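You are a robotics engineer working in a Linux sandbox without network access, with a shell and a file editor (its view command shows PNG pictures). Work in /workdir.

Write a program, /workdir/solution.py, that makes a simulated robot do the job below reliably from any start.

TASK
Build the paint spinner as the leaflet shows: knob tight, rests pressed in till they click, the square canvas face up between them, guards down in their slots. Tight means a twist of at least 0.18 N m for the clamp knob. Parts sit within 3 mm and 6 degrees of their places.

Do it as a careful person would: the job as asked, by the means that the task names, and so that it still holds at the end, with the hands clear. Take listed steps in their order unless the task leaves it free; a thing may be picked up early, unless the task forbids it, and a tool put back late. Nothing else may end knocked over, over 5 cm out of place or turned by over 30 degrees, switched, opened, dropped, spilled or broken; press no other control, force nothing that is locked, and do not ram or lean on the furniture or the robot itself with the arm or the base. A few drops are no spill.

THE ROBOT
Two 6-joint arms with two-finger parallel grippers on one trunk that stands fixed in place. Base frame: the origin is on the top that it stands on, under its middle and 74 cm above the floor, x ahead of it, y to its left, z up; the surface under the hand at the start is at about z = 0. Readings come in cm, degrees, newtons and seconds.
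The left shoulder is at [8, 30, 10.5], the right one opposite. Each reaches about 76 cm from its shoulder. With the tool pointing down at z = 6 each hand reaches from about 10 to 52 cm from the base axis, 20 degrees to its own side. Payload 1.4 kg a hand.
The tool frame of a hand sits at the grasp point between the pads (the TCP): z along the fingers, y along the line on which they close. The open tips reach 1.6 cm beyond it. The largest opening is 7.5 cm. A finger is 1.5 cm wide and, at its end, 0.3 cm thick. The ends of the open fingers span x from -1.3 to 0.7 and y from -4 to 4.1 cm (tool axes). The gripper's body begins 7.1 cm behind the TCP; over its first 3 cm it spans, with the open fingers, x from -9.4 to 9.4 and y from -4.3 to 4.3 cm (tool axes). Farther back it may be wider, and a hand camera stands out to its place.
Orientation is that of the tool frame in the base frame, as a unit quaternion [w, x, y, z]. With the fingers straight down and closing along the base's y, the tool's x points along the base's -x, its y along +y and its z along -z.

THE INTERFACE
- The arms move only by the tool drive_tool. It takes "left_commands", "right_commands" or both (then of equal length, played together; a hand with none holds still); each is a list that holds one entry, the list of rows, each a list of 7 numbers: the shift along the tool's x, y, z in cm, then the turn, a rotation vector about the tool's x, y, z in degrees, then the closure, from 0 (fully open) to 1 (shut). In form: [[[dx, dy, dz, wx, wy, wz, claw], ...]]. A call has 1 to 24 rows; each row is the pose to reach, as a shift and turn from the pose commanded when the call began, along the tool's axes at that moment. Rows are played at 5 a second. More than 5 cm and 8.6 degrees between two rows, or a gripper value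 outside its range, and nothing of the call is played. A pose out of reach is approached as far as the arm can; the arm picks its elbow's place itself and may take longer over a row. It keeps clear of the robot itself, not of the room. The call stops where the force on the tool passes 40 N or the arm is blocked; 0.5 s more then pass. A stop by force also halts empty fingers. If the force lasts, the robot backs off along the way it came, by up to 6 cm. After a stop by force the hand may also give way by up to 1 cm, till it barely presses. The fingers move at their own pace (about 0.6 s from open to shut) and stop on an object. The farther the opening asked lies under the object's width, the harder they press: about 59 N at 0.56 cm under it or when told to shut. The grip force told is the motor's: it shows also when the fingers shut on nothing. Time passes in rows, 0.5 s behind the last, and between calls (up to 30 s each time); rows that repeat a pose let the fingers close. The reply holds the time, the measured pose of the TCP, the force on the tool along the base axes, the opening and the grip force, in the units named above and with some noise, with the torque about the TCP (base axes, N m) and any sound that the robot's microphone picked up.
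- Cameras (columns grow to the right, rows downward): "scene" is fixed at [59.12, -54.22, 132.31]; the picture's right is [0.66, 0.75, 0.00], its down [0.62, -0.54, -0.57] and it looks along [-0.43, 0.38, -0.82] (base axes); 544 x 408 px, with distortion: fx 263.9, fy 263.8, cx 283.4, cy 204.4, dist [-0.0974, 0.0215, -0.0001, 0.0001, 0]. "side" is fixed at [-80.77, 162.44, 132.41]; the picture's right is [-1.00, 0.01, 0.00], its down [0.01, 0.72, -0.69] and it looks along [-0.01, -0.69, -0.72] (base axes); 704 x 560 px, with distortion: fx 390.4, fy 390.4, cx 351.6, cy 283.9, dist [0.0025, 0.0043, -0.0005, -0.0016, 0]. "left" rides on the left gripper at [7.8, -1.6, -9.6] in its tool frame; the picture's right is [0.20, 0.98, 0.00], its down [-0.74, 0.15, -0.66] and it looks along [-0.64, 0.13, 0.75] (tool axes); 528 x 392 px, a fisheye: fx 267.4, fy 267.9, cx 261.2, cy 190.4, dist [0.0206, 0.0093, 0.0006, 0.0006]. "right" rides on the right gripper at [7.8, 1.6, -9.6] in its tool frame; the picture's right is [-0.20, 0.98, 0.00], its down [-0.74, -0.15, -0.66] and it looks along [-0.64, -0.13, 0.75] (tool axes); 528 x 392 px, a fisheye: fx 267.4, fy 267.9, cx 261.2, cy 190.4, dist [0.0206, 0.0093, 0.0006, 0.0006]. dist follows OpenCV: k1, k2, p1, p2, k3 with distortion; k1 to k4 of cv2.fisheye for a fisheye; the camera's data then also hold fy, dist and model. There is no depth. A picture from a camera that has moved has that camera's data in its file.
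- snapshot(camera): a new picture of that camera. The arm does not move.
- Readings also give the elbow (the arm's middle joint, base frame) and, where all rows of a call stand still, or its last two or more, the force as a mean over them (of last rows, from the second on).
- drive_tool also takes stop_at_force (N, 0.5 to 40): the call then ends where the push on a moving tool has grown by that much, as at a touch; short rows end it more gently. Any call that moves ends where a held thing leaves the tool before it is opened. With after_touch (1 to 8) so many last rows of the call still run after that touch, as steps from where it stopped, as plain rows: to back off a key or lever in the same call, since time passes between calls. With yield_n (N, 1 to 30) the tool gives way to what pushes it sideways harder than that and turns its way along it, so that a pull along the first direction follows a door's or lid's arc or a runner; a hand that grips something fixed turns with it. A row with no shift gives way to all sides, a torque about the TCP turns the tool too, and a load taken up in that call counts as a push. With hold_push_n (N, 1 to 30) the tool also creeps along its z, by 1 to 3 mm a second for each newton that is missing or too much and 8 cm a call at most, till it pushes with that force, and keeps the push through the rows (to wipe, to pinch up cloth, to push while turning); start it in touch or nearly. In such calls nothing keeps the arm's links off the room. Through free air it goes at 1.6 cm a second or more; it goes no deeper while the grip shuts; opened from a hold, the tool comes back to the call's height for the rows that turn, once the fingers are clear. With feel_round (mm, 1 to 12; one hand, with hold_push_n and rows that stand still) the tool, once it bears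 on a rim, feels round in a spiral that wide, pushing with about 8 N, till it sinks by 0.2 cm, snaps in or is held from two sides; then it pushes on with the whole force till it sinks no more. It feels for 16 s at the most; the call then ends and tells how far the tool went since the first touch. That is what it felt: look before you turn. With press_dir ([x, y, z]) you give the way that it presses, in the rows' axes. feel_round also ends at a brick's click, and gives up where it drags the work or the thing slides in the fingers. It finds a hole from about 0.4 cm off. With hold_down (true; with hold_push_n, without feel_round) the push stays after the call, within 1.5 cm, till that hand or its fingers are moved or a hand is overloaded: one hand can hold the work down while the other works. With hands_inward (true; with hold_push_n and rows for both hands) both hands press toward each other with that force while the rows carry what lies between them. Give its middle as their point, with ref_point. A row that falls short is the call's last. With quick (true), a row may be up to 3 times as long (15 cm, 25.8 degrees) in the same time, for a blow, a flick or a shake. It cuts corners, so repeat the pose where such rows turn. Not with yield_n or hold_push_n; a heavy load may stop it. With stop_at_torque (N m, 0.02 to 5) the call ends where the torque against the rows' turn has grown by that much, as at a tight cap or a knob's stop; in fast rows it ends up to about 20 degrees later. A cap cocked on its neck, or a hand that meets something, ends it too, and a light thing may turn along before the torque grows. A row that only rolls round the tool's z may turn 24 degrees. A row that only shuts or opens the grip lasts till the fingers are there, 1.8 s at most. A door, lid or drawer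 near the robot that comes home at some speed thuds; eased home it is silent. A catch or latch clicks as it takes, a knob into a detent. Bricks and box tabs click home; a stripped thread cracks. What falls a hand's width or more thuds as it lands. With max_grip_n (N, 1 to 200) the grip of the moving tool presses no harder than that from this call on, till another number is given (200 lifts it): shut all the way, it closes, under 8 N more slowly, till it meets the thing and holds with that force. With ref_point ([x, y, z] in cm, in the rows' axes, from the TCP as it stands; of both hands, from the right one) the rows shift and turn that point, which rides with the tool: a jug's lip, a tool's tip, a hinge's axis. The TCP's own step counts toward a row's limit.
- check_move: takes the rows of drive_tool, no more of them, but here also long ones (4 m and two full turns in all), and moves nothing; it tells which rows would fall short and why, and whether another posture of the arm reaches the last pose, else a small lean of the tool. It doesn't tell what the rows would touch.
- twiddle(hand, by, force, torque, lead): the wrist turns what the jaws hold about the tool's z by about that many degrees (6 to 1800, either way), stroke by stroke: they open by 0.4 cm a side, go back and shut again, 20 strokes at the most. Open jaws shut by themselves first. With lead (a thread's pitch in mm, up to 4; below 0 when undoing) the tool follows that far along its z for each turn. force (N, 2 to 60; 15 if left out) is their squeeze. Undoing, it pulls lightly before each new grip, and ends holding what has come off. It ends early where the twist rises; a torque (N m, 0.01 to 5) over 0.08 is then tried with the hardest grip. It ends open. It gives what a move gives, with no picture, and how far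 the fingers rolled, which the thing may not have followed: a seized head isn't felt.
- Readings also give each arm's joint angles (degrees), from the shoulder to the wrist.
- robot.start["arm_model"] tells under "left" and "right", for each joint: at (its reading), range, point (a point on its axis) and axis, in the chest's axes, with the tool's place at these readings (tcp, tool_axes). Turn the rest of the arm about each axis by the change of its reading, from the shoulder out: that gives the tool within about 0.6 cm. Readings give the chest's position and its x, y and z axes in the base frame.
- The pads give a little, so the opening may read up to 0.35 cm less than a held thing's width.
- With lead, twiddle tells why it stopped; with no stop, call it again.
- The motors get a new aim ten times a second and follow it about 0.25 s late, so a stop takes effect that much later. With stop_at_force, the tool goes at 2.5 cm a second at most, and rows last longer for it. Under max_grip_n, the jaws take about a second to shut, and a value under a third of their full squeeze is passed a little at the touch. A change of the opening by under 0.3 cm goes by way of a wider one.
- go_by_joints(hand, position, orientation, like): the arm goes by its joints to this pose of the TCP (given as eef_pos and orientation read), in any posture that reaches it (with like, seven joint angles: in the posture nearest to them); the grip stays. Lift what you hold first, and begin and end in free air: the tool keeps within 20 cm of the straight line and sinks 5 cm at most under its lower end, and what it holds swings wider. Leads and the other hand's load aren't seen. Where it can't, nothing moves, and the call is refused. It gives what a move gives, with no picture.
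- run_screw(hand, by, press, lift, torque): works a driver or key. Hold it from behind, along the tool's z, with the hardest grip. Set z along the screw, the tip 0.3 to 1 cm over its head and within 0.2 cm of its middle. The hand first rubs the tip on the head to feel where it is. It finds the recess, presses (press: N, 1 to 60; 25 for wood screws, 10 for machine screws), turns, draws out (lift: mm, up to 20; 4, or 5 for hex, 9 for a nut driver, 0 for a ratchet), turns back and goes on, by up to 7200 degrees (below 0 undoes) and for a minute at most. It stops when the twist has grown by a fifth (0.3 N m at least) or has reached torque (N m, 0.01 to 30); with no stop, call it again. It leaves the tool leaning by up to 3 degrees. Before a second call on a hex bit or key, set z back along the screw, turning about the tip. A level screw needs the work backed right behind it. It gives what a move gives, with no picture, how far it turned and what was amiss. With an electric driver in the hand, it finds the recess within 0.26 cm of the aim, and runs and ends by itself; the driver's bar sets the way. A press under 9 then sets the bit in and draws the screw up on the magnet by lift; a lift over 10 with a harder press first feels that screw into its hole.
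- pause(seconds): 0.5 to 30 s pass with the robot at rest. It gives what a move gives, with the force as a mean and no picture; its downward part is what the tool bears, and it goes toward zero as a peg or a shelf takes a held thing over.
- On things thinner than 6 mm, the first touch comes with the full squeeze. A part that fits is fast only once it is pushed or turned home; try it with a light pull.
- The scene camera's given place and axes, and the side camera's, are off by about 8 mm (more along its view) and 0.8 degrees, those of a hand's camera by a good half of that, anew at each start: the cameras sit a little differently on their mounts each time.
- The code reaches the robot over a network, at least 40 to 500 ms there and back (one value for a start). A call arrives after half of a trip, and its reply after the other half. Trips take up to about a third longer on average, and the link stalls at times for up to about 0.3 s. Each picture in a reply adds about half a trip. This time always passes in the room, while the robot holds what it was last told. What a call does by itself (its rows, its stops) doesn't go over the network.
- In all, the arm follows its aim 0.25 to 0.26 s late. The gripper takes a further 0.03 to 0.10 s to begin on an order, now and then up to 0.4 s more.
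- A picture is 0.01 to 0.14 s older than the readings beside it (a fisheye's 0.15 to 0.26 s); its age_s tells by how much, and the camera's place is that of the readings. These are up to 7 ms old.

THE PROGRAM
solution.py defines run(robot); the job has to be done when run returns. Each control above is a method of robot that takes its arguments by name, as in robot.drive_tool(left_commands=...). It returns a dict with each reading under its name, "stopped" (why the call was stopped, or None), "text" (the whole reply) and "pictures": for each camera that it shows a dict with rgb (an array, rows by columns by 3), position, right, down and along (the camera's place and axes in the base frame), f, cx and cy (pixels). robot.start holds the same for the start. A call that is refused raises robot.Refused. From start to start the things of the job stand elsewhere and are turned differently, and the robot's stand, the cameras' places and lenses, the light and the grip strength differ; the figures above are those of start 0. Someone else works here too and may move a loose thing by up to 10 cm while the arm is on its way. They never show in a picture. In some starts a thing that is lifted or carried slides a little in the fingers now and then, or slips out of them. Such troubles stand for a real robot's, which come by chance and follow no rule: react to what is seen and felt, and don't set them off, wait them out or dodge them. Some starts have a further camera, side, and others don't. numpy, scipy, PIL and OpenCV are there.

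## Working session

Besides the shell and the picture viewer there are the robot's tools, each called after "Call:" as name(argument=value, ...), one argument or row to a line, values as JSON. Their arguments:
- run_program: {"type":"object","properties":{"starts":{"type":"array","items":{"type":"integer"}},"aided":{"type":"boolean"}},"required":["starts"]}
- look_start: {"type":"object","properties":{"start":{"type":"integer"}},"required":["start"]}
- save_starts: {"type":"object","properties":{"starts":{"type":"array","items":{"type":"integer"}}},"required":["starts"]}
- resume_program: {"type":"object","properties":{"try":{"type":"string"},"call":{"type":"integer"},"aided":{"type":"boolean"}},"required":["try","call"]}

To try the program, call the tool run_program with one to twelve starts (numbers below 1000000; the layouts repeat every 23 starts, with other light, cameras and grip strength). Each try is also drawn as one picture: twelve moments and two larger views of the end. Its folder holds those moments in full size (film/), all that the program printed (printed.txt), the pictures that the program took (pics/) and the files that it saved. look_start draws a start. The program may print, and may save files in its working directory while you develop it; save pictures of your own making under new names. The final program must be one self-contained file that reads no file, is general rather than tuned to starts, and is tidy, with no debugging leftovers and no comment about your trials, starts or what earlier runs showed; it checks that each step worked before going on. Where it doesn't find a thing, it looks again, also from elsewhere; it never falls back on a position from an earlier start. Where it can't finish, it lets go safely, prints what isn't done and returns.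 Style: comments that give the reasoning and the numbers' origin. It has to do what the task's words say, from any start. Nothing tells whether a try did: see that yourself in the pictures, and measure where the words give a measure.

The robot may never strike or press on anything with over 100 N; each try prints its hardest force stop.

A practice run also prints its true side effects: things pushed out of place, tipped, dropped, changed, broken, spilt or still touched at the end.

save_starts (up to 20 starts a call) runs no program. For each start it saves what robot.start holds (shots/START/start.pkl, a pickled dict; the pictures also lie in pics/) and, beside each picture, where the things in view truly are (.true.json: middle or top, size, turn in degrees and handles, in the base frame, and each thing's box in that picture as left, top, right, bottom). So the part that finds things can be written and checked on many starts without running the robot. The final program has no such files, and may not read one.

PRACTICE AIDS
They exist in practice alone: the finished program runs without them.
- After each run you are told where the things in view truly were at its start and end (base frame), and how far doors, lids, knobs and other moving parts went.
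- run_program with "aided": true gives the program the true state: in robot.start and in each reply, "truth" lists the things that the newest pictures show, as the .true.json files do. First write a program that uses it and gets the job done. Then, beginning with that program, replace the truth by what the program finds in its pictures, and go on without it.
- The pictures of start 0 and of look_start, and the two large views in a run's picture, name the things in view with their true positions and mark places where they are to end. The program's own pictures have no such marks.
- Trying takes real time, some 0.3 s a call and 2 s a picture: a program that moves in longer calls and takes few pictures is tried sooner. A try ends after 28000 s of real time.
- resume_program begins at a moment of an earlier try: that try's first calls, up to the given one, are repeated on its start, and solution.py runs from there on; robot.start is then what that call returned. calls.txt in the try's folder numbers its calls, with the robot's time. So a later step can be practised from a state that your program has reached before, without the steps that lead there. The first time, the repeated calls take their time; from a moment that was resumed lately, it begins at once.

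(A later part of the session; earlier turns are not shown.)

Call:
run_program(
  starts=[184,185,186,187,188,191,193,194,195,198,200,203],
  aided=true,
)

```text
start 184: the program ran to its end; ended at 1926 s after 877 calls; force stops 0; side effects: none; picture: runs/031_start184/film.png
truly, at the start (base frame, cm): spinner base middle [38.9, -19.0, 3.8], turned -84.0 degrees; ball bearing middle [13.5, -26.5, 0.4], turned 88.0 degrees; brass spacer middle [45.6, -53.3, 0.7], turned -131.0 degrees; spinner hub middle [20.3, -24.6, 3.1], turned 92.0 degrees; black spinner arm middle [18.3, 7.7, 0.6], turned -43.0 degrees; orange spinner arm middle [13.3, -46.8, 0.6], turned -100.0 degrees; square canvas middle [41.7, -43.0, 4.2], turned -90.0 degrees; splash guard middle [43.0, 12.8, 7.5], turned -26.0 degrees; splash guard middle [41.3, 9.2, 7.5], turned -26.0 degrees; splash guard middle [39.5, 5.6, 7.5], turned -26.0 degrees; splash guard middle [37.8, 2.0, 7.5], turned -26.0 degrees; clamp knob middle [31.3, -51.9, 2.2], turned -152.0 degrees; canvas rest middle [21.1, -45.7, 2.2], turned 86.0 degrees; canvas rest middle [26.9, -46.2, 2.2], turned 86.0 degrees; canvas rest middle [20.6, -51.5, 2.2], turned 86.0 degrees; canvas rest middle [26.4, -51.9, 2.2], turned 86.0 degrees
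truly, at the end (base frame, cm): spinner base middle [38.9, -19.0, 3.8], turned -84.0 degrees; spinner hub middle [38.8, -19.1, 6.0], turned 39.0 degrees; black spinner arm middle [38.8, -19.1, 7.1], turned 157.0 degrees; orange spinner arm middle [38.8, -19.1, 7.1], turned -113.0 degrees; square canvas middle [38.7, -19.2, 10.2], turned -22.0 degrees; splash guard middle [27.2, -20.2, 7.8], turned -84.0 degrees; splash guard middle [37.6, -7.3, 7.8], turned 6.0 degrees; splash guard middle [40.2, -30.7, 7.8], turned 6.0 degrees; splash guard middle [50.5, -17.6, 7.8], turned -84.0 degrees; clamp knob middle [38.8, -19.1, 8.6], turned 154.0 degrees; canvas rest middle [36.1, -25.5, 8.7], turned -58.0 degrees; canvas rest middle [41.5, -12.7, 8.7], turned 150.0 degrees; canvas rest middle [45.2, -21.8, 8.7], turned 77.0 degrees; canvas rest middle [32.4, -16.4, 8.6], turned -122.0 degrees; spinner parts board middle [27.4, -46.0, 0.6], turned -94.0 degrees; short frame rail middle [29.8, 32.5, 0.6], turned 0.0 degrees

start 185: the program ran to its end; ended at 1617 s after 788 calls; force stops 0; side effects: none; picture: runs/031_start185/film.png
truly, at the start (base frame, cm): spinner base middle [34.5, -14.0, 3.8], turned -90.0 degrees; ball bearing middle [31.1, -38.3, 1.6], turned -1.0 degrees; ball bearing middle [21.5, -56.0, 0.4], turned 160.0 degrees; brass spacer middle [20.5, -22.7, 0.8], turned -91.0 degrees; spinner hub middle [29.7, -54.7, 3.1], turned -28.0 degrees; black spinner arm middle [11.3, -13.6, 0.6], turned 86.0 degrees; orange spinner arm middle [17.1, -18.8, 0.6], turned -90.0 degrees; square canvas middle [41.2, -37.2, 4.2], turned -89.0 degrees; splash guard middle [28.5, 15.9, 7.5], turned -10.0 degrees; splash guard middle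 [27.8, 12.0, 7.5], turned -10.0 degrees; splash guard middle [27.1, 8.1, 7.5], turned -10.0 degrees; splash guard middle [26.4, 4.1, 7.5], turned -10.0 degrees; clamp knob middle [31.4, -44.0, 2.2], turned 91.0 degrees; canvas rest middle [19.2, -38.3, 2.2], turned 91.0 degrees; canvas rest middle [25.0, -38.3, 2.2], turned 91.0 degrees; canvas rest middle [19.2, -44.1, 2.2], turned 91.0 degrees
truly, at the end (base frame, cm): spinner base middle [34.5, -14.0, 3.8], turned -90.0 degrees; ball bearing middle [34.5, -13.9, 2.9], turned 29.0 degrees; spinner hub middle [34.5, -13.9, 6.0], turned 144.0 degrees; black spinner arm middle [34.5, -13.8, 7.1], turned 143.0 degrees; orange spinner arm middle [34.5, -13.8, 7.1], turned 53.0 degrees; square canvas middle [34.3, -13.8, 10.2], turned -36.0 degrees; splash guard middle [22.8, -14.1, 7.8], turned -90.0 degrees; splash guard middle [34.5, -2.3, 7.8], turned 0.0 degrees; splash guard middle [46.2, -14.1, 7.8], turned -90.0 degrees; splash guard middle [34.6, -25.7, 7.8], turned 0.0 degrees; clamp knob middle [34.5, -13.9, 8.6], turned -95.0 degrees; canvas rest middle [28.9, -9.6, 8.7], turned -157.0 degrees; canvas rest middle [38.6, -8.2, 8.7], turned -98.0 degrees; canvas rest middle [40.0, -18.0, 8.7], turned 36.0 degrees; canvas rest middle [30.3, -19.4, 8.7], turned -70.0 degrees; short frame rail middle [24.8, 37.5, 0.6], turned 0.0 degrees

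start 186: the program ran to its end; ended at 1277 s after 549 calls; force stops 0; side effects: none; picture: runs/031_start186/film.png
truly, at the start (base frame, cm): spinner base middle [35.8, -28.0, 3.8], turned -88.0 degrees; ball bearing middle [9.4, -42.3, 0.4], turned -39.0 degrees; ball bearing middle [13.2, -34.1, 0.4], turned 171.0 degrees; spinner hub middle [45.9, -63.3, 3.1], turned -1.0 degrees; black spinner arm middle [17.3, -21.6, 0.6], turned 80.0 degrees; orange spinner arm middle [6.6, -59.6, 0.6], turned -68.0 degrees; square canvas middle [46.8, -53.5, 4.2], turned -90.0 degrees; splash guard middle [37.9, 4.4, 7.5], turned -17.0 degrees; splash guard middle [36.7, 0.5, 7.5], turned -17.0 degrees; splash guard middle [35.5, -3.3, 7.5], turned -17.0 degrees; splash guard middle [34.3, -7.1, 7.5], turned -17.0 degrees; clamp knob middle [39.1, -60.5, 1.7], turned 128.0 degrees; canvas rest middle [23.1, -54.0, 2.2], turned 90.0 degrees; canvas rest middle [28.9, -54.0, 2.2], turned 90.0 degrees; canvas rest middle [23.1, -59.8, 2.2], turned 90.0 degrees; canvas rest middle [28.9, -59.8, 2.2], turned 90.0 degrees
truly, at the end (base frame, cm): spinner base middle [35.8, -28.0, 3.8], turned -88.0 degrees; spinner hub middle [35.8, -28.0, 6.0], turned 68.0 degrees; black spinner arm middle [35.8, -28.1, 7.1], turned -42.0 degrees; orange spinner arm middle [38.9, -28.0, 7.2], turned 45.0 degrees; square canvas middle [47.0, -53.5, 4.2], turned -89.0 degrees; splash guard middle [37.9, 4.4, 7.5], turned -17.0 degrees; splash guard middle [36.7, 0.5, 7.5], turned -17.0 degrees; splash guard middle [35.5, -3.3, 7.5], turned -17.0 degrees; splash guard middle [34.3, -7.1, 7.5], turned -17.0 degrees; clamp knob middle [22.8, 12.0, 2.6], turned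 179.0 degrees; canvas rest middle [23.1, -54.0, 2.2], turned 90.0 degrees; canvas rest middle [28.9, -54.0, 2.2], turned 90.0 degrees; canvas rest middle [23.1, -59.8, 2.2], turned 90.0 degrees; canvas rest middle [28.9, -59.8, 2.2], turned 90.0 degrees; long frame rail middle [22.8, 42.5, 0.6], turned -90.0 degrees; frame backboard middle [37.5, 42.5, 1.9], turned -90.0 degrees
TimeoutError: dev time limit

start 187: the program ran to its end; ended at 1702 s after 835 calls; force stops 0; side effects: none; picture: runs/031_start187/film.png
truly, at the start (base frame, cm): spinner base middle [37.9, -5.6, 3.8], turned -90.0 degrees; ball bearing middle [17.3, 3.3, 1.2], turned -94.0 degrees; ball bearing middle [30.7, -42.1, 0.4], turned 88.0 degrees; brass spacer middle [12.3, 1.3, 0.7], turned 29.0 degrees; spinner hub middle [14.8, -34.3, 3.1], turned 111.0 degrees; black spinner arm middle [15.6, 4.6, 0.6], turned 91.0 degrees; orange spinner arm middle [23.3, 19.5, 0.6], turned -86.0 degrees; square canvas middle [46.8, -33.0, 4.2], turned -87.0 degrees; splash guard middle [45.1, 25.5, 7.5], turned -24.0 degrees; splash guard middle [43.6, 22.1, 7.5], turned -24.0 degrees; splash guard middle [42.0, 18.4, 7.5], turned -24.0 degrees; splash guard middle [40.4, 14.7, 7.5], turned -24.0 degrees; clamp knob middle [35.0, -36.3, 2.2], turned -24.0 degrees; canvas rest middle [24.1, -30.4, 2.2], turned 92.0 degrees; canvas rest middle [29.9, -30.2, 2.2], turned 92.0 degrees; canvas rest middle [24.3, -36.2, 2.2], turned 92.0 degrees
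truly, at the end (base frame, cm): spinner base middle [37.9, -5.6, 3.8], turned -90.0 degrees; spinner hub middle [38.0, -5.6, 6.0], turned 82.0 degrees; black spinner arm middle [38.0, -5.6, 7.1], turned 152.0 degrees; orange spinner arm middle [38.0, -5.6, 7.1], turned 63.0 degrees; square canvas middle [37.9, -5.6, 10.2], turned -27.0 degrees; splash guard middle [37.8, -17.3, 7.8], turned 0.0 degrees; splash guard middle [49.6, -5.5, 7.8], turned -90.0 degrees; splash guard middle [37.9, 6.2, 7.8], turned 0.0 degrees; splash guard middle [26.2, -5.6, 7.8], turned -90.0 degrees; clamp knob middle [38.0, -5.6, 8.6], turned 143.0 degrees; canvas rest middle [31.8, -2.3, 8.7], turned 154.0 degrees; canvas rest middle [41.1, 0.6, 8.7], turned -149.0 degrees; canvas rest middle [34.8, -11.8, 8.7], turned -73.0 degrees; canvas rest middle [44.1, -8.9, 8.7], turned 1.0 degrees; spinner parts board middle [30.7, -29.8, 0.6], turned -87.0 degrees; short frame rail middle [29.8, 42.1, 0.6], turned 0.0 degrees

start 188: the program ran to its end; ended at 2097 s after 865 calls; force stops 0; side effects: none; picture: runs/031_start188/film.png
truly, at the start (base frame, cm): spinner base middle [39.9, -9.5, 3.8], turned -92.0 degrees; ball bearing middle [20.6, -21.7, 0.4], turned 133.0 degrees; brass spacer middle [29.4, -48.6, 0.7], turned 75.0 degrees; spinner hub middle [22.0, -48.2, 3.1], turned -83.0 degrees; black spinner arm middle [8.3, 12.4, 0.6], turned 83.0 degrees; orange spinner arm middle [15.0, -11.5, 0.6], turned -160.0 degrees; square canvas middle [45.3, -31.5, 4.2], turned -89.0 degrees; splash guard middle [37.8, 23.7, 8.0], turned 21.0 degrees; splash guard middle [38.8, 19.5, 7.5], turned 21.0 degrees; splash guard middle [40.3, 15.8, 7.5],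 turned 21.0 degrees; splash guard middle [41.7, 12.0, 7.5], turned 21.0 degrees; clamp knob middle [35.4, -41.1, 2.2], turned 86.0 degrees; canvas rest middle [23.7, -34.4, 2.2], turned 86.0 degrees; canvas rest middle [29.5, -34.8, 2.2], turned 86.0 degrees; canvas rest middle [23.3, -40.1, 2.2], turned 86.0 degrees; canvas rest middle [29.0, -40.6, 2.2], turned 86.0 degrees
truly, at the end (base frame, cm): spinner base middle [39.9, -9.5, 3.8], turned -92.0 degrees; spinner hub middle [39.8, -9.5, 6.0], turned 85.0 degrees; black spinner arm middle [39.8, -9.4, 7.1], turned -144.0 degrees; orange spinner arm middle [39.8, -9.4, 7.1], turned -53.0 degrees; square canvas middle [39.8, -9.5, 10.2], turned -53.0 degrees; splash guard middle [40.2, 2.2, 7.8], turned -2.0 degrees; splash guard middle [28.2, -9.2, 7.8], turned -92.0 degrees; splash guard middle [51.6, -9.9, 7.8], turned -92.0 degrees; splash guard middle [39.5, -21.3, 7.8], turned -2.0 degrees; clamp knob middle [39.8, -9.5, 8.6], turned -124.0 degrees; canvas rest middle [35.6, -3.9, 8.7], turned 155.0 degrees; canvas rest middle [45.5, -5.3, 8.7], turned -137.0 degrees; canvas rest middle [34.2, -13.5, 8.7], turned -106.0 degrees; canvas rest middle [44.1, -14.9, 8.6], turned 33.0 degrees; short frame rail middle [29.8, 37.1, 0.6], turned 0.0 degrees; short frame rail middle [29.8, 42.5, 0.6], turned 0.0 degrees

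start 191: the program ran to its end; ended at 2422 s after 1027 calls; force stops 0; side effects: spin guard is still touched; picture: runs/031_start191/film.png
truly, at the start (base frame, cm): spinner base middle [39.6, -20.1, 3.8], turned -87.0 degrees; ball bearing middle [20.0, -15.6, 0.4], turned 5.0 degrees; brass spacer middle [28.2, -41.2, 1.9], turned -172.0 degrees; spinner hub middle [12.5, -42.0, 3.1], turned 99.0 degrees; black spinner arm middle [22.2, 7.3, 0.6], turned 62.0 degrees; orange spinner arm middle [10.9, -12.7, 0.6], turned -118.0 degrees; square canvas middle [45.4, -48.7, 4.2], turned -103.0 degrees; splash guard middle [44.3, 14.6, 7.5], turned 1.0 degrees; splash guard middle [44.4, 10.6, 7.5], turned 1.0 degrees; splash guard middle [44.5, 6.6, 7.5], turned 1.0 degrees; splash guard middle [44.5, 2.6, 7.5], turned 1.0 degrees; clamp knob middle [33.6, -53.8, 2.2], turned 79.0 degrees; canvas rest middle [22.7, -45.8, 2.2], turned 79.0 degrees; canvas rest middle [28.4, -46.9, 2.2], turned 79.0 degrees; canvas rest middle [21.6, -51.5, 2.2], turned 79.0 degrees; canvas rest middle [27.3, -52.6, 2.2], turned 79.0 degrees
truly, at the end (base frame, cm): spinner base middle [39.2, -19.8, 3.8], turned -86.0 degrees; spinner hub middle [39.3, -19.8, 6.0], turned 175.0 degrees; black spinner arm middle [39.4, -19.7, 7.1], turned 61.0 degrees; orange spinner arm middle [39.4, -19.7, 7.1], turned -28.0 degrees; square canvas middle [39.3, -19.7, 10.2], turned -28.0 degrees; splash guard middle [50.7, -19.8, 14.2], turned -88.0 degrees; splash guard middle [45.4, 10.6, 7.5], turned 1.0 degrees; splash guard middle [38.3, -8.2, 7.8], turned 4.0 degrees; splash guard middle [39.9, -31.4, 7.8], turned 4.0 degrees; clamp knob middle [39.3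, -19.8, 8.6], turned -157.0 degrees; canvas rest middle [36.0, -25.8, 8.7], turned -56.0 degrees; canvas rest middle [45.5, -23.0, 8.7], turned 19.0 degrees; canvas rest middle [33.2, -16.5, 8.7], turned -131.0 degrees; canvas rest middle [42.8, -13.7, 8.6], turned 140.0 degrees; paint spinner leaflet middle [64.7, -25.0, 13.3], turned -90.0 degrees; spinner parts board middle [29.0, -46.7, 0.6], turned -101.0 degrees
TimeoutError: dev time limit

start 193: the program ran to its end; ended at 1703 s after 761 calls; force stops 0; side effects: none; picture: runs/031_start193/film.png
truly, at the start (base frame, cm): spinner base middle [39.0, 1.2, 3.8], turned -93.0 degrees; ball bearing middle [18.9, -39.7, 0.4], turned -168.0 degrees; ball bearing middle [19.5, 1.2, 0.4], turned 10.0 degrees; brass spacer middle [43.3, -34.1, 0.7], turned -20.0 degrees; spinner hub middle [35.6, -22.3, 4.3], turned 89.0 degrees; black spinner arm middle [15.1, 11.8, 0.6], turned -140.0 degrees; orange spinner arm middle [13.8, -15.3, 0.6], turned -111.0 degrees; square canvas middle [47.1, -22.8, 4.2], turned -91.0 degrees; splash guard middle [49.0, 34.0, 7.5], turned -22.0 degrees; splash guard middle [47.5, 30.3, 7.5], turned -22.0 degrees; splash guard middle [45.9, 26.6, 7.5], turned -22.0 degrees; splash guard middle [44.4, 22.9, 7.5], turned -22.0 degrees; clamp knob middle [40.3, -30.0, 1.6], turned -84.0 degrees; canvas rest middle [23.4, -23.0, 2.2], turned 89.0 degrees; canvas rest middle [29.2, -23.1, 2.2], turned 89.0 degrees; canvas rest middle [23.3, -28.8, 2.2], turned 89.0 degrees
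truly, at the end (base frame, cm): spinner base middle [39.0, 1.2, 3.8], turned -93.0 degrees; ball bearing middle [39.1, 1.2, 5.1], turned -145.0 degrees; spinner hub middle [39.1, 1.2, 6.0], turned -101.0 degrees; black spinner arm middle [39.1, 1.2, 7.1], turned -30.0 degrees; orange spinner arm middle [39.1, 1.2, 7.1], turned -119.0 degrees; square canvas middle [39.1, 1.3, 10.3], turned -28.0 degrees; splash guard middle [50.7, 0.7, 7.8], turned -92.0 degrees; splash guard middle [38.4, -10.5, 7.8], turned -3.0 degrees; splash guard middle [27.4, 1.7, 7.8], turned -93.0 degrees; splash guard middle [39.6, 12.9, 7.8], turned -2.0 degrees; clamp knob middle [39.1, 1.2, 8.6], turned -34.0 degrees; canvas rest middle [33.1, 4.7, 8.7], turned -90.0 degrees; canvas rest middle [42.4, 7.3, 8.7], turned 126.0 degrees; canvas rest middle [35.8, -4.9, 8.8], turned 5.0 degrees; canvas rest middle [45.1, -2.3, 8.7], turned 42.0 degrees; short frame rail middle [29.8, 47.1, 0.6], turned 0.0 degrees

start 194: the program ran to its end; ended at 1537 s after 738 calls; force stops 0; side effects: none; picture: runs/031_start194/film.png
truly, at the start (base frame, cm): spinner base middle [39.5, 1.0, 3.8], turned -90.0 degrees; ball bearing middle [20.1, -10.8, 0.4], turned -48.0 degrees; ball bearing middle [52.6, -31.6, 0.4], turned -8.0 degrees; brass spacer middle [21.0, 11.8, 0.7], turned -9.0 degrees; spinner hub middle [13.6, -16.4, 3.1], turned -81.0 degrees; black spinner arm middle [15.1, 12.2, 0.6], turned -82.0 degrees; orange spinner arm middle [21.9, 2.4, 0.6], turned -86.0 degrees; square canvas middle [47.1, -21.3, 4.2], turned -89.0 degrees; splash guard middle [42.0, 34.1, 7.5], turned 3.0 degrees; splash guard middle [42.2, 30.1, 7.5], turned 3.0 degrees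; splash guard middle [42.4, 26.1, 7.5], turned 3.0 degrees; splash guard middle [42.6, 22.1, 7.5], turned 3.0 degrees; clamp knob middle [36.1, -30.5, 2.2], turned 102.0 degrees; canvas rest middle [23.0, -27.3, 2.2], turned 102.0 degrees; canvas rest middle [28.6, -26.1, 2.2], turned 102.0 degrees; canvas rest middle [24.1, -33.0, 2.2], turned 102.0 degrees
truly, at the end (base frame, cm): spinner base middle [39.5, 1.0, 3.8], turned -90.0 degrees; spinner hub middle [39.5, 0.9, 6.0], turned -28.0 degrees; black spinner arm middle [39.5, 0.8, 7.1], turned -126.0 degrees; orange spinner arm middle [39.5, 0.8, 7.1], turned -35.0 degrees; square canvas middle [39.6, 0.9, 10.3], turned -35.0 degrees; splash guard middle [27.8, 1.1, 7.8], turned -90.0 degrees; splash guard middle [39.4, 12.7, 7.8], turned 0.0 degrees; splash guard middle [39.5, -10.7, 7.8], turned 0.0 degrees; splash guard middle [51.3, 1.1, 7.8], turned -90.0 degrees; canvas rest middle [35.5, -4.8, 8.8], turned 99.0 degrees; canvas rest middle [45.2, -3.1, 8.7], turned -12.0 degrees; canvas rest middle [33.8, 4.8, 8.8], turned 94.0 degrees; spinner parts board middle [29.2, -25.8, 0.6], turned -77.0 degrees; short frame rail middle [29.8, 47.1, 0.6], turned 0.0 degrees; long divider middle [34.3, 41.5, 0.5], turned 0.0 degrees; short frame rail middle [29.8, 52.5, 0.6], turned 0.0 degrees

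start 195: the program ran to its end; ended at 1792 s after 769 calls; force stops 0; side effects: none; picture: runs/031_start195/film.png
truly, at the start (base frame, cm): spinner base middle [38.5, -27.7, 3.8], turned -91.0 degrees; ball bearing middle [18.5, -21.8, 0.4], turned -26.0 degrees; ball bearing middle [11.5, -42.0, 0.4], turned 18.0 degrees; brass spacer middle [12.4, -54.8, 0.7], turned -157.0 degrees; spinner hub middle [34.4, -69.1, 3.1], turned 38.0 degrees; black spinner arm middle [22.2, -12.5, 0.6], turned -90.0 degrees; orange spinner arm middle [15.9, -23.1, 0.6], turned 108.0 degrees; square canvas middle [46.8, -53.5, 4.2], turned -90.0 degrees; splash guard middle [40.9, 3.9, 7.5], turned 12.0 degrees; splash guard middle [41.8, 0.0, 7.5], turned 12.0 degrees; splash guard middle [42.6, -3.9, 7.5], turned 12.0 degrees; splash guard middle [43.5, -7.8, 7.5], turned 12.0 degrees; clamp knob middle [37.0, -58.7, 2.2], turned 97.0 degrees; canvas rest middle [24.2, -54.5, 2.2], turned 97.0 degrees; canvas rest middle [30.0, -53.7, 2.2], turned 97.0 degrees; canvas rest middle [24.9, -60.2, 2.2], turned 97.0 degrees
truly, at the end (base frame, cm): spinner base middle [38.5, -27.7, 3.8], turned -91.0 degrees; spinner hub middle [38.4, -27.8, 6.0], turned 6.0 degrees; black spinner arm middle [38.4, -27.8, 7.1], turned 58.0 degrees; orange spinner arm middle [38.4, -27.8, 7.1], turned -30.0 degrees; square canvas middle [38.4, -27.8, 10.2], turned -31.0 degrees; splash guard middle [38.7, -16.0, 7.8], turned -1.0 degrees; splash guard middle [26.8, -27.6, 7.8], turned -90.0 degrees; splash guard middle [50.2, -27.9, 7.8], turned -91.0 degrees; splash guard middle [38.5, -39.4, 7.8], turned 0.0 degrees; clamp knob middle [38.4, -27.8, 8.6],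 turned -29.0 degrees; canvas rest middle [42.1, -21.9, 8.7], turned 154.0 degrees; canvas rest middle [34.7, -33.7, 8.6], turned -55.0 degrees; canvas rest middle [32.4, -24.3, 8.7], turned -70.0 degrees; long frame rail middle [22.8, 42.5, 0.6], turned -90.0 degrees; frame backboard middle [37.5, 42.5, 1.9], turned -90.0 degrees; spinner parts board middle [30.3, -53.6, 0.6], turned -83.0 degrees

start 198: the program ran to its end; ended at 1702 s after 783 calls; force stops 0; side effects: none; picture: runs/031_start198/film.png
truly, at the start (base frame, cm): spinner base middle [38.7, -27.9, 3.8], turned -91.0 degrees; ball bearing middle [35.8, -48.9, 1.6], turned 118.0 degrees; ball bearing middle [9.6, -48.6, 0.4], turned 86.0 degrees; brass spacer middle [15.1, -45.7, 0.7], turned -150.0 degrees; spinner hub middle [47.6, -63.7, 3.1], turned 0.0 degrees; black spinner arm middle [20.5, -20.3, 0.6], turned 90.0 degrees; orange spinner arm middle [9.7, -12.6, 0.6], turned 119.0 degrees; square canvas middle [46.1, -52.1, 4.2], turned -90.0 degrees; splash guard middle [41.5, 2.3, 7.5], turned -6.0 degrees; splash guard middle [41.1, -1.7, 7.5], turned -6.0 degrees; splash guard middle [40.6, -5.7, 7.5], turned -6.0 degrees; splash guard middle [40.2, -9.6, 7.5], turned -6.0 degrees; clamp knob middle [33.5, -63.2, 2.2], turned 90.0 degrees; canvas rest middle [21.3, -57.5, 2.2], turned 90.0 degrees; canvas rest middle [27.1, -57.5, 2.2], turned 90.0 degrees; canvas rest middle [21.3, -63.3, 2.2], turned 90.0 degrees
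truly, at the end (base frame, cm): spinner base middle [38.7, -27.9, 3.8], turned -91.0 degrees; black spinner arm middle [38.8, -27.9, 7.1], turned 57.0 degrees; orange spinner arm middle [38.8, -27.9, 7.1], turned 149.0 degrees; square canvas middle [38.7, -27.9, 10.2], turned -30.0 degrees; splash guard middle [39.0, -16.3, 7.8], turned -1.0 degrees; splash guard middle [50.4, -28.2, 7.8], turned -91.0 degrees; splash guard middle [27.0, -27.8, 7.8], turned -91.0 degrees; splash guard middle [38.6, -39.6, 7.8], turned -1.0 degrees; canvas rest middle [32.8, -24.3, 8.7], turned -95.0 degrees; canvas rest middle [35.1, -33.7, 8.7], turned -22.0 degrees; canvas rest middle [42.5, -22.0, 8.6], turned 115.0 degrees; long frame rail middle [22.8, 42.5, 0.6], turned -90.0 degrees; frame backboard middle [37.5, 42.5, 1.9], turned -90.0 degrees; spinner parts board middle [27.5, -57.3, 0.6], turned -90.0 degrees; short frame rail middle [29.8, 22.5, 0.6], turned 0.0 degrees; short frame rail middle [29.8, 17.1, 0.6], turned 0.0 degrees

start 200: the program ran to its end; ended at 1721 s after 843 calls; force stops 0; side effects: none; picture: runs/031_start200/film.png
truly, at the start (base frame, cm): spinner base middle [39.5, -29.0, 3.8], turned -90.0 degrees; ball bearing middle [32.0, -72.9, 0.4], turned 87.0 degrees; ball bearing middle [15.7, -47.2, 0.4], turned -125.0 degrees; brass spacer middle [40.9, -44.1, 0.7], turned -82.0 degrees; spinner hub middle [12.7, -39.8, 3.1], turned 168.0 degrees; black spinner arm middle [20.6, -7.1, 0.6], turned 70.0 degrees; orange spinner arm middle [20.3, -34.2, 0.6], turned -76.0 degrees; square canvas middle [46.2, -55.4, 4.2], turned -88.0 degrees; splash guard middle [37.3, 4.6, 7.5], turned 3.0 degrees; splash guard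 middle [37.5, 0.6, 7.5], turned 3.0 degrees; splash guard middle [37.7, -3.4, 7.5], turned 3.0 degrees; splash guard middle [37.9, -7.4, 7.5], turned 3.0 degrees; clamp knob middle [35.3, -59.8, 2.2], turned 90.0 degrees; canvas rest middle [23.1, -54.0, 2.2], turned 90.0 degrees; canvas rest middle [28.9, -54.0, 2.2], turned 90.0 degrees; canvas rest middle [23.1, -59.8, 2.2], turned 90.0 degrees
truly, at the end (base frame, cm): spinner base middle [39.5, -29.0, 3.8], turned -90.0 degrees; spinner hub middle [39.5, -29.0, 6.0], turned -61.0 degrees; black spinner arm middle [39.5, -29.1, 7.1], turned 56.0 degrees; orange spinner arm middle [39.5, -29.1, 7.1], turned 147.0 degrees; square canvas middle [39.5, -29.0, 10.3], turned -32.0 degrees; splash guard middle [51.2, -29.1, 7.8], turned -90.0 degrees; splash guard middle [39.6, -17.3, 7.8], turned 0.0 degrees; splash guard middle [27.8, -29.1, 7.8], turned -90.0 degrees; splash guard middle [39.4, -40.8, 7.8], turned 0.0 degrees; clamp knob middle [39.5, -29.0, 8.6], turned -158.0 degrees; canvas rest middle [43.4, -23.3, 8.7], turned 155.0 degrees; canvas rest middle [33.7, -25.3, 8.7], turned -137.0 degrees; canvas rest middle [35.6, -34.8, 8.7], turned -26.0 degrees; canvas rest middle [45.4, -32.8, 8.7], turned 46.0 degrees; long frame rail middle [22.8, 42.5, 0.6], turned -90.0 degrees; frame backboard middle [37.5, 42.5, 1.9], turned -90.0 degrees

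start 203: the program ran to its end; ended at 1688 s after 821 calls; force stops 0; side effects: none; picture: runs/031_start203/film.png
truly, at the start (base frame, cm): spinner base middle [37.4, -12.7, 3.8], turned -90.0 degrees; ball bearing middle [14.4, -51.9, 0.4], turned 149.0 degrees; ball bearing middle [30.5, -57.2, 0.4], turned -34.0 degrees; brass spacer middle [37.8, -48.9, 0.7], turned -172.0 degrees; spinner hub middle [14.2, -28.1, 3.1], turned 176.0 degrees; black spinner arm middle [18.9, 9.1, 0.6], turned -50.0 degrees; orange spinner arm middle [9.6, -15.2, 0.6], turned -162.0 degrees; square canvas middle [46.6, -39.4, 4.2], turned -94.0 degrees; splash guard middle [47.6, 18.9, 7.5], turned 9.0 degrees; splash guard middle [48.3, 14.9, 7.5], turned 9.0 degrees; splash guard middle [48.9, 11.0, 7.5], turned 9.0 degrees; splash guard middle [49.5, 7.0, 7.5], turned 9.0 degrees; clamp knob middle [36.2, -41.9, 2.2], turned 169.0 degrees; canvas rest middle [22.0, -38.1, 2.2], turned 91.0 degrees; canvas rest middle [27.8, -37.9, 2.2], turned 91.0 degrees; canvas rest middle [22.1, -43.9, 2.2], turned 91.0 degrees
truly, at the end (base frame, cm): spinner base middle [37.4, -12.7, 3.8], turned -90.0 degrees; spinner hub middle [37.4, -12.8, 6.0], turned -97.0 degrees; black spinner arm middle [37.4, -12.8, 7.1], turned 143.0 degrees; orange spinner arm middle [37.4, -12.8, 7.1], turned 51.0 degrees; square canvas middle [37.3, -12.7, 10.2], turned -39.0 degrees; splash guard middle [25.7, -12.7, 7.8], turned -90.0 degrees; splash guard middle [37.3, -1.1, 7.8], turned 0.0 degrees; splash guard middle [49.1, -12.7, 7.8], turned -90.0 degrees; splash guard middle [37.6, -24.4, 7.8], turned 0.0 degrees; canvas rest middle [31.9, -8.6, 8.7], turned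 -21.0 degrees; canvas rest middle [33.1, -18.2, 8.7], turned -83.0 degrees; canvas rest middle [41.8, -7.4, 8.7], turned 141.0 degrees; canvas rest middle [42.9, -17.0, 8.7], turned 38.0 degrees; short frame rail middle [29.8, 37.5, 0.6], turned 0.0 degrees; spinner parts board middle [28.3, -37.6, 0.6], turned -88.0 degrees; short frame rail middle [29.8, 32.1, 0.6], turned 0.0 degrees
```

```bash
cd /workdir/dev; grep -n CHECKPOINT ../runs/031_start186/notes.txt ../runs/031_start191/notes.txt | cut -c1-100; cat n.sh
```

```text
../runs/031_start186/notes.txt:15:[87 202s] CHECKPOINT survey
../runs/031_start186/notes.txt:40:[131 317s] CHECKPOINT done lower bearing
../runs/031_start186/notes.txt:60:[163 366s] CHECKPOINT done spacer
../runs/031_start186/notes.txt:80:[199 426s] CHECKPOINT done upper bearing
../runs/031_start186/notes.txt:101:[229 473s] CHECKPOINT done hub
../runs/031_start186/notes.txt:122:[265 548s] CHECKPOINT done black arm
../runs/031_start186/notes.txt:188:[319 675s] CHECKPOINT done orange arm
../runs/031_start191/notes.txt:15:[85 231s] CHECKPOINT survey
../runs/031_start191/notes.txt:34:[112 311s] CHECKPOINT done lower bearing
../runs/031_start191/notes.txt:56:[155 396s] CHECKPOINT done spacer
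../runs/031_start191/notes.txt:75:[186 457s] CHECKPOINT done upper bearing
../runs/031_start191/notes.txt:94:[220 524s] CHECKPOINT done hub
../runs/031_start191/notes.txt:116:[263 623s] CHECKPOINT done black arm
../runs/031_start191/notes.txt:138:[295 689s] CHECKPOINT done orange arm
../runs/031_start191/notes.txt:182:[373 903s] CHECKPOINT done knob
../runs/031_start191/notes.txt:214:[411 987s] CHECKPOINT done rest 1
../runs/031_start191/notes.txt:250:[458 1102s] CHECKPOINT done rest 2
../runs/031_start191/notes.txt:287:[506 1218s] CHECKPOINT done rest 3
../runs/031_start191/notes.txt:326:[562 1342s] CHECKPOINT done rest 4
../runs/031_start191/notes.txt:352:[606 1448s] CHECKPOINT done canvas
../runs/031_start191/notes.txt:398:[649 1552s] CHECKPOINT done guard 1
../runs/031_start191/notes.txt:439:[686 1636s] CHECKPOINT done guard 2
../runs/031_start191/notes.txt:537:[770 1820s] CHECKPOINT done guard 3
# n.sh run            -> overview ; n.sh run from to [grep -v pattern] -> details
f=/workdir/runs/$1/notes.txt
if [ -z "$2" ]; then grep -E "TROUBLE|CHECKPOINT|BASE MOVED|real " $f | sed -E 's/CHECKPOINT (done )?//; s/TROUBLE //; s/[A-Za-z]*\(.(.*).\)/!\1/; s/^\[([0-9]+) [0-9]+s\]/\1/; s/ \{.*//' | cut -c1-60 | tr '\n' ';'; echo
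else awk -v a=$2 -v b=$3 '{n=substr($1,2)+0; if (n>=a && n<=b) print}' $f | grep -vE "${4:-anchor}" | sed -E 's/ +/ /g; s/^\[([0-9]+) [0-9]+s\]/\1/; s/stopped in row [0-9]+ //; s/; the commanded.*//' | cut -c1-190; fi
```

```bash
cd /workdir/dev; sed -n 1,300p src/70_build.py
```

```text
# ---------------------------------------------------------------- building

class Builder(Hands):
    """The leaflet's steps."""

    def steps(self):
        bearing, spacer = BEARING.size[2], SPACER.size[2]
        on_pin = [("lower bearing", BEARING, SEAT_Z), ("spacer", SPACER, SEAT_Z + bearing),
                  ("upper bearing", BEARING, SEAT_Z + bearing + spacer), ("hub", HUB, HUB_Z)]
        return ([(name, functools.partial(self.plan_round, kind, z, PIN_TOP), self.insert) for name, kind, z in on_pin]
                + [("black arm", self.plan_black_arm, self.insert), ("orange arm", self.plan_orange_arm, self.insert),
                   # The knob slips 6 mm over the stud before its thread takes.
                   ("knob", functools.partial(self.plan_round, KNOB, STUD_TOP - 0.6, STUD_TOP), self.screw_on)]
                + [(f"rest {n}", self.plan_rest, self.press_in) for n in (1, 2, 3, 4)]
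                + [("canvas", self.plan_canvas, self.lay_canvas)]
                + [(f"guard {n}", self.plan_guard, self.slot_in) for n in (1, 2, 3, 4)])

    def install(self, plan, finish):
        """One step: takes a part, puts it in and looks whether it sits right. After a mishap it begins anew."""
        troubles, before = ["it does not stay in its place"], len(self.built(*KINDS))
        for _ in range(12):
            hold = None
            try:
                hold = plan()
                note('==', hold.thing.name, hold.arm.hand, hold.cost, hold.taking[:3, 2], hold.taking[:3, 3], hold.opening, hold.seat and rel(self, hold.goal))
                self.reach_for(hold)
                if not (hold.seat and hold.seat.is_final):
                    # The pictures at hand would go on showing the part where it was.
                    self.views = []
                if not hold.seat:
                    self.drag(hold)
                    continue
                self.take(hold)
                self.carry(hold)
                (finish if hold.seat.is_final else self.set_down)(hold)
                self.let_go(hold)
                self.free_helper()
                if hold.seat.is_final:
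                    self.confirm(hold)
            except MISHAPS as trouble:
                note('TROUBLE', repr(trouble), '' if isinstance(trouble, Trouble) else _tb.format_exc())
                with contextlib.suppress(*MISHAPS):
                    self.recover(hold, trouble)
                troubles.append(str(trouble))
                if not hold and troubles.count(str(trouble)) > 3:
                    break
            if len(self.built(*KINDS)) > before:
                return
        raise Trouble(troubles[-1])

    def recover(self, hold, trouble):
        """Empties the hands, draws them back, and looks at what has become of the part."""
        self.free_helper()
        if not hold:
            return
        arm, is_lost = hold.arm, isinstance(trouble, Lost)
        if len(arm.load) and not is_lost:
            try:
                self.put_back(hold)
            except Trouble:
                is_lost = True
                with contextlib.suppress(Trouble):
                    self.check_grip(hold)
                    arm.straight(shift(-hold.pose[2, 3] * UP) @ arm.tool(arm.aim), 0.5, 1, stop_at_force=8)
        arm.load, last_held = NO_LOAD, arm.tool()[:3, 3]
        # A part may slip from a good grasp too, so that counts only half against it.
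        hold.thing.bad_grasps += [hold.source @ hold.taking] * (1 if is_lost else 2)
        hold.thing.is_sure &= isinstance(trouble, OutOfReach)
        with contextlib.suppress(Trouble):
            arm.grip(min(hold.opening, arm.width + 1))
            arm.retreat(APPROACH.get(hold.kind, 3.0) + 0.5)
            arm.retreat(0, max(5, hold.kind.size[2]))
        if is_lost:
            self.look_for(hold, last_held)

    def look_for(self, hold, last_seen):
        """Finds a lost part again. Till then it may stand anywhere, so the hands go no lower than its top or than they are."""
        lowest = min((centres[:, 2] - radii)[14:].min() for centres, radii in (arm.balls(arm.q) for arm in self.arms))
        self.solids["unseen"] = Solid.spanning([14, -200, 0], [200, 200, np.clip(lowest, 1, hold.kind.size[2] + TRAY_Z)])
        self.solids["old place"] = Solid(hold.thing.pose @ shift(hold.kind.middle), hold.kind.size / 2)
        self.put(hold.thing, None)
        try:
            self.look_again(np.array([hold.source[:3, 3], last_seen]))
        finally:
            del self.solids["unseen"], self.solids["old place"]
        for thing in self.loose(hold.kind):
            if norm((thing.pose - hold.source)[:3, 3]) < 1:
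                thing.bad_grasps = hold.thing.bad_grasps

    def confirm(self, hold):
        """A part counts as built in when the cameras find it in its place. If they don't at once, they look
        from elsewhere, and at last all round."""
        thing = hold.thing
        thing.is_built_in = True
        views = self.look_at_base(hold.arm)
        for least in (0.45, 0.35, 0.25):
            self.sight_cross(views, self.arms)
            home = thing.pose
            pose, score = self.fit_built(thing, home, views, self.arms)
            note('confirm', thing.name, score, rel(self, pose), tell(thing.kind))
            # The smaller a part, the less its outline tells of its tilt. A canvas caught on a pin slants by 3 degrees or more.
            is_level = tilt(pose) < (2.7 if thing.kind is CANVAS else 3 + 25 / thing.kind.size.max())
            if score > least - 0.15 * (thing.kind is SPACER) and norm((pose - home)[:3, 3]) < 0.7 and is_level:
                return
            if least > 0.3:
                views = [self.anchored(view) for view in self.look_closely(thing, 2)]
        if score > 0.55:
            # It is plainly seen to sit wrong, so it is to be taken anew from there.
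            thing.is_built_in, thing.is_sure = False, True
            return self.put(thing, pose)
        self.look_for(hold, thing.middle)
        for found in self.loose(thing.kind):
            found.is_built_in = norm(found.middle - thing.middle) < 0.6

    def plan_way(self, thing, seat, may_go_direct=True):
        """A hold that brings a thing into its seat or, where there is none, one that makes way for that."""
        plans = {"direct": lambda: may_go_direct and self.plan_hold(thing, seat), "drag": lambda: self.plan_drag(thing),
                 "move": lambda: self.plan_move(thing, seat.frame @ seat.places[seat.costs.argmin()])}
        fair = (6 if thing.kind.is_round else 12) + 3 * sum(way != "direct" for way in thing.tried)
        fair_move = fair + tilt(thing.pose) / 10
        # How near to itself the robot goes is known to half a cm. Asking for too much only makes it stop short,
        # and then that way is tried with more caution.
        for caution, way, bearable in ((0.3, "direct", fair), (-0.1, "direct", fair), (0.3, "move", fair_move),
                                       (-0.1, "move", fair_move), (0.3, "drag", 9), (-0.2, "drag", 12),
                                       (-0.5, "direct", 99), (-0.5, "move", 99), (-0.5, "drag", 99)):
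            self.left.caution = self.right.caution = caution + 0.5 * thing.tried.count(way)
            hold = plans[way]()
            if hold and hold.cost < bearable:
                thing.is_sure = way == "direct"
                thing.tried.append(way)
                return hold
        # It may lie otherwise than was thought, or another of its kind may lie better.
        thing.is_sure, thing.score, thing.tried = False, 0, []
        raise Trouble(f"no hand can take the {thing.kind.name}")

    def room_for(self, thing, poses):
        """How far a thing would be from all others at each of these poses."""
        balls = thing.kind.balls()
        return (self.gap_at(place(poses, balls[:, :3]), thing, "bench", "tray") - balls[:, 3]).min(-1)

    def plan_move(self, thing, like):
        """A hold that lays a thing on a free spot where it can be taken anew: an arm before the robot and turned
        `like` a given pose, a round part in the tray. The bench stops the hand from turning a part that lies on its
        side by more than 70 degrees, but let go at a slant of up to 30 it rights itself. Or else it is left lying,
        with its top toward the robot."""
        if thing.kind.is_round:
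            slants = [slant for slant in (-110, -90, -30, -20, 0, 20, 30, 90, 110) if abs(slant) < tilt(thing.pose) + 12]
            spots = np.vstack([place(self.base, grid([-5, 5], [-5, 5], [TRAY_Z])), grid([22], [-12, -4, 4, 12], [0])])
            spot, yaw, slant = grid(range(len(spots)), range(0, 360, 30), slants).astype(int).T
            places = thing.kind.resting(spots[spot], yaw, slant)
            costs = np.abs(slant) / 18 + 1.5 * places[:, 0, 2] * (np.abs(slant) > 45) + (spot > 3)
        else:
            x, y, yaw = grid([17, 21, 25], range(-24, 13, 6), range(0, 360, 30)).T
            places = upright(np.c_[x, y, 0 * x], yaw)
            costs = np.abs(wrap(yaw - heading(like[:3, 0]), 180)) / 20
        gaps = self.room_for(thing, places)
        seat = Seat(self, None, inverse(self.base) @ places[gaps > 1.4], 1, (costs + 3 * ramp(gaps, 4, 1.4))[gaps > 1.4], False)
        if len(seat.places):
            usual, makeshift = self.plan_hold(thing, seat), self.plan_hold(thing, seat, is_makeshift=True)
            return makeshift if not usual or makeshift and makeshift.cost + 2 < usual.cost else usual

    def plan_drag(self, thing):
        """A hold without a seat, for a part that the fingers cannot get round: it is to be drawn 6 cm away from its
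        neighbours and the robot's feet. One that lies on its side would roll, unless that is along its axis."""
        kind, draw, feet = thing.kind, self.rng.uniform, [arm.foot for arm in self.arms]
        if tilt(thing.pose) > 55:
            above = thing.middle + np.outer(np.arange(0, 5, 0.05), UP)
            tip = above[self.solids[thing.name].distance(above) < 0.4][-1]
        elif kind.pins:
            return None
        else:
            bores = place(thing.pose, grid([0] if kind.is_round else [-HOLE_AT, HOLE_AT], [0], kind.size[2:]))
            tip = bores[cdist(bores, feet).min(1).argmax()] + 0.3 * UP
        ways = place(turn(2, np.arange(0, 360, 15)), [6, 0, 0])
        gaps = self.room_for(thing, shift(ways * np.linspace(0.2, 1, 5)[:, None, None]) @ thing.pose)
        way = ways[(gaps.clip(max=2.5).mean(0) + 2 * gaps.min(0).clip(max=0.5) + cdist(tip + ways, feet).min(1).clip(max=14)
                    + 0.4 * np.abs(ways @ thing.pose[:3, 2])).argmax()]
        # Flat tips slide off. With the hand leant, their front corner is lowest and hooks into the part's bore.
        yaws = draw(-180, 180, 3000)
        tools = shift(tip) @ hand_down(yaws, draw(12, 60, 3000), yaws + draw(-50, 50, 3000)) @ shift([-0.45, 0, -1.55])
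        series = np.stack([tools, tools @ shift(-3 * UP), *(shift(step) @ tools for step in (way / 4, way / 2, way, way + 3 * UP))], 1)
        costs = np.array([self.strain(arm, series, 0.1, [thing.name]) + 16 * (1 + tools[:, 2, :3] @ unit(np.array([1, 0, 2])))
                          for arm in self.arms])
        i, j = np.unravel_index(costs.argmin(), costs.shape)
        return Hold(self.arms[i], thing, thing.pose, [0] + [inverse(thing.pose) @ tools[j]] * 3, 0.1, way, None, None, costs[i, j])

    # Bearings, spacer, hub and arms

    def plan_round(self, kind, z, top):
        return self.plan_way(self.find(kind), Seat(self, None, shift(z * UP) @ symmetries(kind), top - z))

    def plan_black_arm(self):
        """It may lie at any turn, so one is chosen at which the orange arm is easy to lay across it."""
        black, orange = self.find(BLACK_ARM), self.find(ORANGE_ARM)
        places = upright(ARM_Z * UP, np.arange(0, 360, 15))
        holds = [self.plan_hold(orange, Seat(self, None, spot @ turn(2, [90, 270]), 2)) for spot in places[:12]]
        costs = [hold.cost if hold else 8 for hold in holds]
        return self.plan_way(black, Seat(self, None, places, STUD_TOP - ARM_Z, costs * 2))

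    def plan_orange_arm(self):
        seat = Seat(self, self.built(BLACK_ARM)[0], upright(ARM_Z * UP, [90, 270]), STUD_TOP - ARM_Z - MOUTH[ORANGE_ARM])
        return self.plan_way(self.find(ORANGE_ARM), seat)

    # The knob

    @staticmethod
    def can_turn_knob(arm, q):
        is_free = room_in_joints(q) > 3
        if is_free.any():
            is_free[is_free] = arm.clearance(q[is_free], 4.4, NO_LOAD, ("hub", "black", "orange", "knob", "other arm")) > 0.7
        return is_free

    def knob_stroke(self, arm, knob, holdings):
        """The longest clockwise turn of the knob that the arm can make with any of these grips, as tool poses."""
        tools = knob @ turn(2, np.arange(355, -180, -5))[None] @ holdings[:, None]
        q = arm.joints_for(tools)
        is_free = self.can_turn_knob(arm, q)
        strokes = [(i, first, min(first + 34, run.stop)) for i, row in enumerate(is_free)
                   for (run,) in ndimage.find_objects(ndimage.label(row)[0]) for first in range(run.start, run.stop)]
        i, first, last = max(strokes, key=lambda s: s[2] - s[1] - np.ptp(q[s[0], s[1]:s[2], :5], axis=0).sum() / 40
                             - np.abs(q[s[0], s[1]:s[2], 5]).max() / 40)
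        return tools[i, first:last]

    def block_cross(self, arm, sweep):
        """The hub spins freely, so the free hand's shut fingers go down between two arms of the cross.
        It leans far out, to stay clear of the other arm in all the postures of `sweep`."""
        draw, count = self.rng.uniform, 4000
        around = draw(-180, 180, count)
        tips = place(self.base @ turn(2, around), [7, 0, ARM_Z + 0.45])
        inward = heading(self.base[:3, 3] - tips)
        tools = shift(tips) @ hand_down(draw(-180, 180, count), draw(30, 75, count), inward + draw(-50, 50, count)) @ shift(-0.7 * UP)
        series = np.stack([tools, tools @ shift(-2 * UP), tools @ shift(-5 * UP)], 1)
        q = arm.joints_for(series)
        good = np.flatnonzero(room_in_joints(q).min(1) > 3)[:400]
        gaps = arm.clearance(q[good], 0.1, ignore=["other arm"]).min(1)
        good, gaps = good[gaps > 0.6], gaps[gaps > 0.6]
        if not len(good):
            raise Trouble("the free hand cannot reach the cross")
        own, own_radii = arm.balls(q[good][:, ::2], 0.1)
        apart = np.min([arm.other.gap_to(own, own_radii, posture) for posture in sweep], (0, 2))
        best = (np.minimum(gaps, 1.5) + np.minimum(apart, 3) - np.abs(q[good, 0] - arm.q).max(1) / 300).argmax()
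        note('block', len(good), gaps[best], apart[best], q[good[best], 0])
        arm.travel(q[good[best], 2], 0.1, 2)
        arm.is_busy = True
        arm.straight(tools[good[best]], 1.2, 2)
        arm.settle(tools[good[best]], UP)

    def free_helper(self):
        """The hand that has kept the cross still lets go of it."""
        for arm in self.arms:
            if arm.is_busy:
                arm.is_busy = False
                if arm.width > 1:
                    arm.ease()
                    arm.grip(4.2)
                arm.retreat(4.5)

    def screw_on(self, hold):
        """Runs the knob down its 6.4 turns, stroke by stroke, and then twists it tight. Until it clamps the arms,
        only the friction of a 12 N push (8 mm too deep) keeps the hub from turning along."""
        self.insert(hold)
        arm, knob = hold.arm, upright(hold.pose[:3, 3])
        first = knob @ turn(2, -np.arange(0, 170, 5)) @ inverse(knob) @ arm.tool(arm.aim)
        first = first[:max(2, np.minimum.accumulate(self.can_turn_knob(arm, arm.joints_for(first))).sum())]
        stroke = self.knob_stroke(arm, knob, side_grasps(KNOB, range(-12, 37, 6))[1])
        note('stroke', len(first), len(stroke), stroke[0][:3, 2], arm.joints_for(stroke[[0, -1]]))
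        sweep = arm.joints_for(np.vstack([first[::3], stroke[::3], stroke[-1:]]))
        self.block_cross(arm.other, sweep)
        arm.load, turned, overdue, is_down = NO_LOAD, 0, 3200, False
        while turned < 7000:
            if turned > overdue and not arm.reply["stopped"]:
                # The cross must have got past the other hand.
                overdue += 900
                self.free_helper()
                self.sight_cross(self.look_at_base(arm), self.arms)
                self.block_cross(arm.other, sweep)
            tools = shift(-min(PITCH * turned / 360, 0.8) * UP) @ (stroke if turned else first)
            if turned:
                self.regrip_knob(arm, tools)
            rows = arm.joints_for(shift(-0.8 * UP) @ tools)
            turned += 5 * (len(tools) - 1)
            if is_down:
                # Friction puts the torque reading out by 0.1 N m, and part of the twist is lost under
                # the knob, so it is taken to 0.4 N m for the 0.18 that are asked.
                for row in rows[1:]:
                    arm.follow([row], 1, 0)
                    note(' twist', sense(arm), tell(KNOB, BLACK_ARM, HUB))
                    if abs(arm.torque[2]) > 0.4:
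                        return arm.ease()
                is_down = abs(arm.torque[2]) > 0.15
            else:
                # Near the end the strokes are slower, so that the stop does not come too late.
                stride = 3 if turned < 1900 else 2
                is_down = arm.follow(np.vstack([rows[1::stride], rows[-1]]), 0, 0, stop_at_torque=0.15, quick=True)
            note(' turned', turned, arm.tool()[2, 3], sense(arm), tell(KNOB, BLACK_ARM, HUB))
        raise Trouble("the knob does not come tight")

    def regrip_knob(self, arm, tools):
        """Takes the push off, opens, rolls back along a stroke and shuts again."""
```

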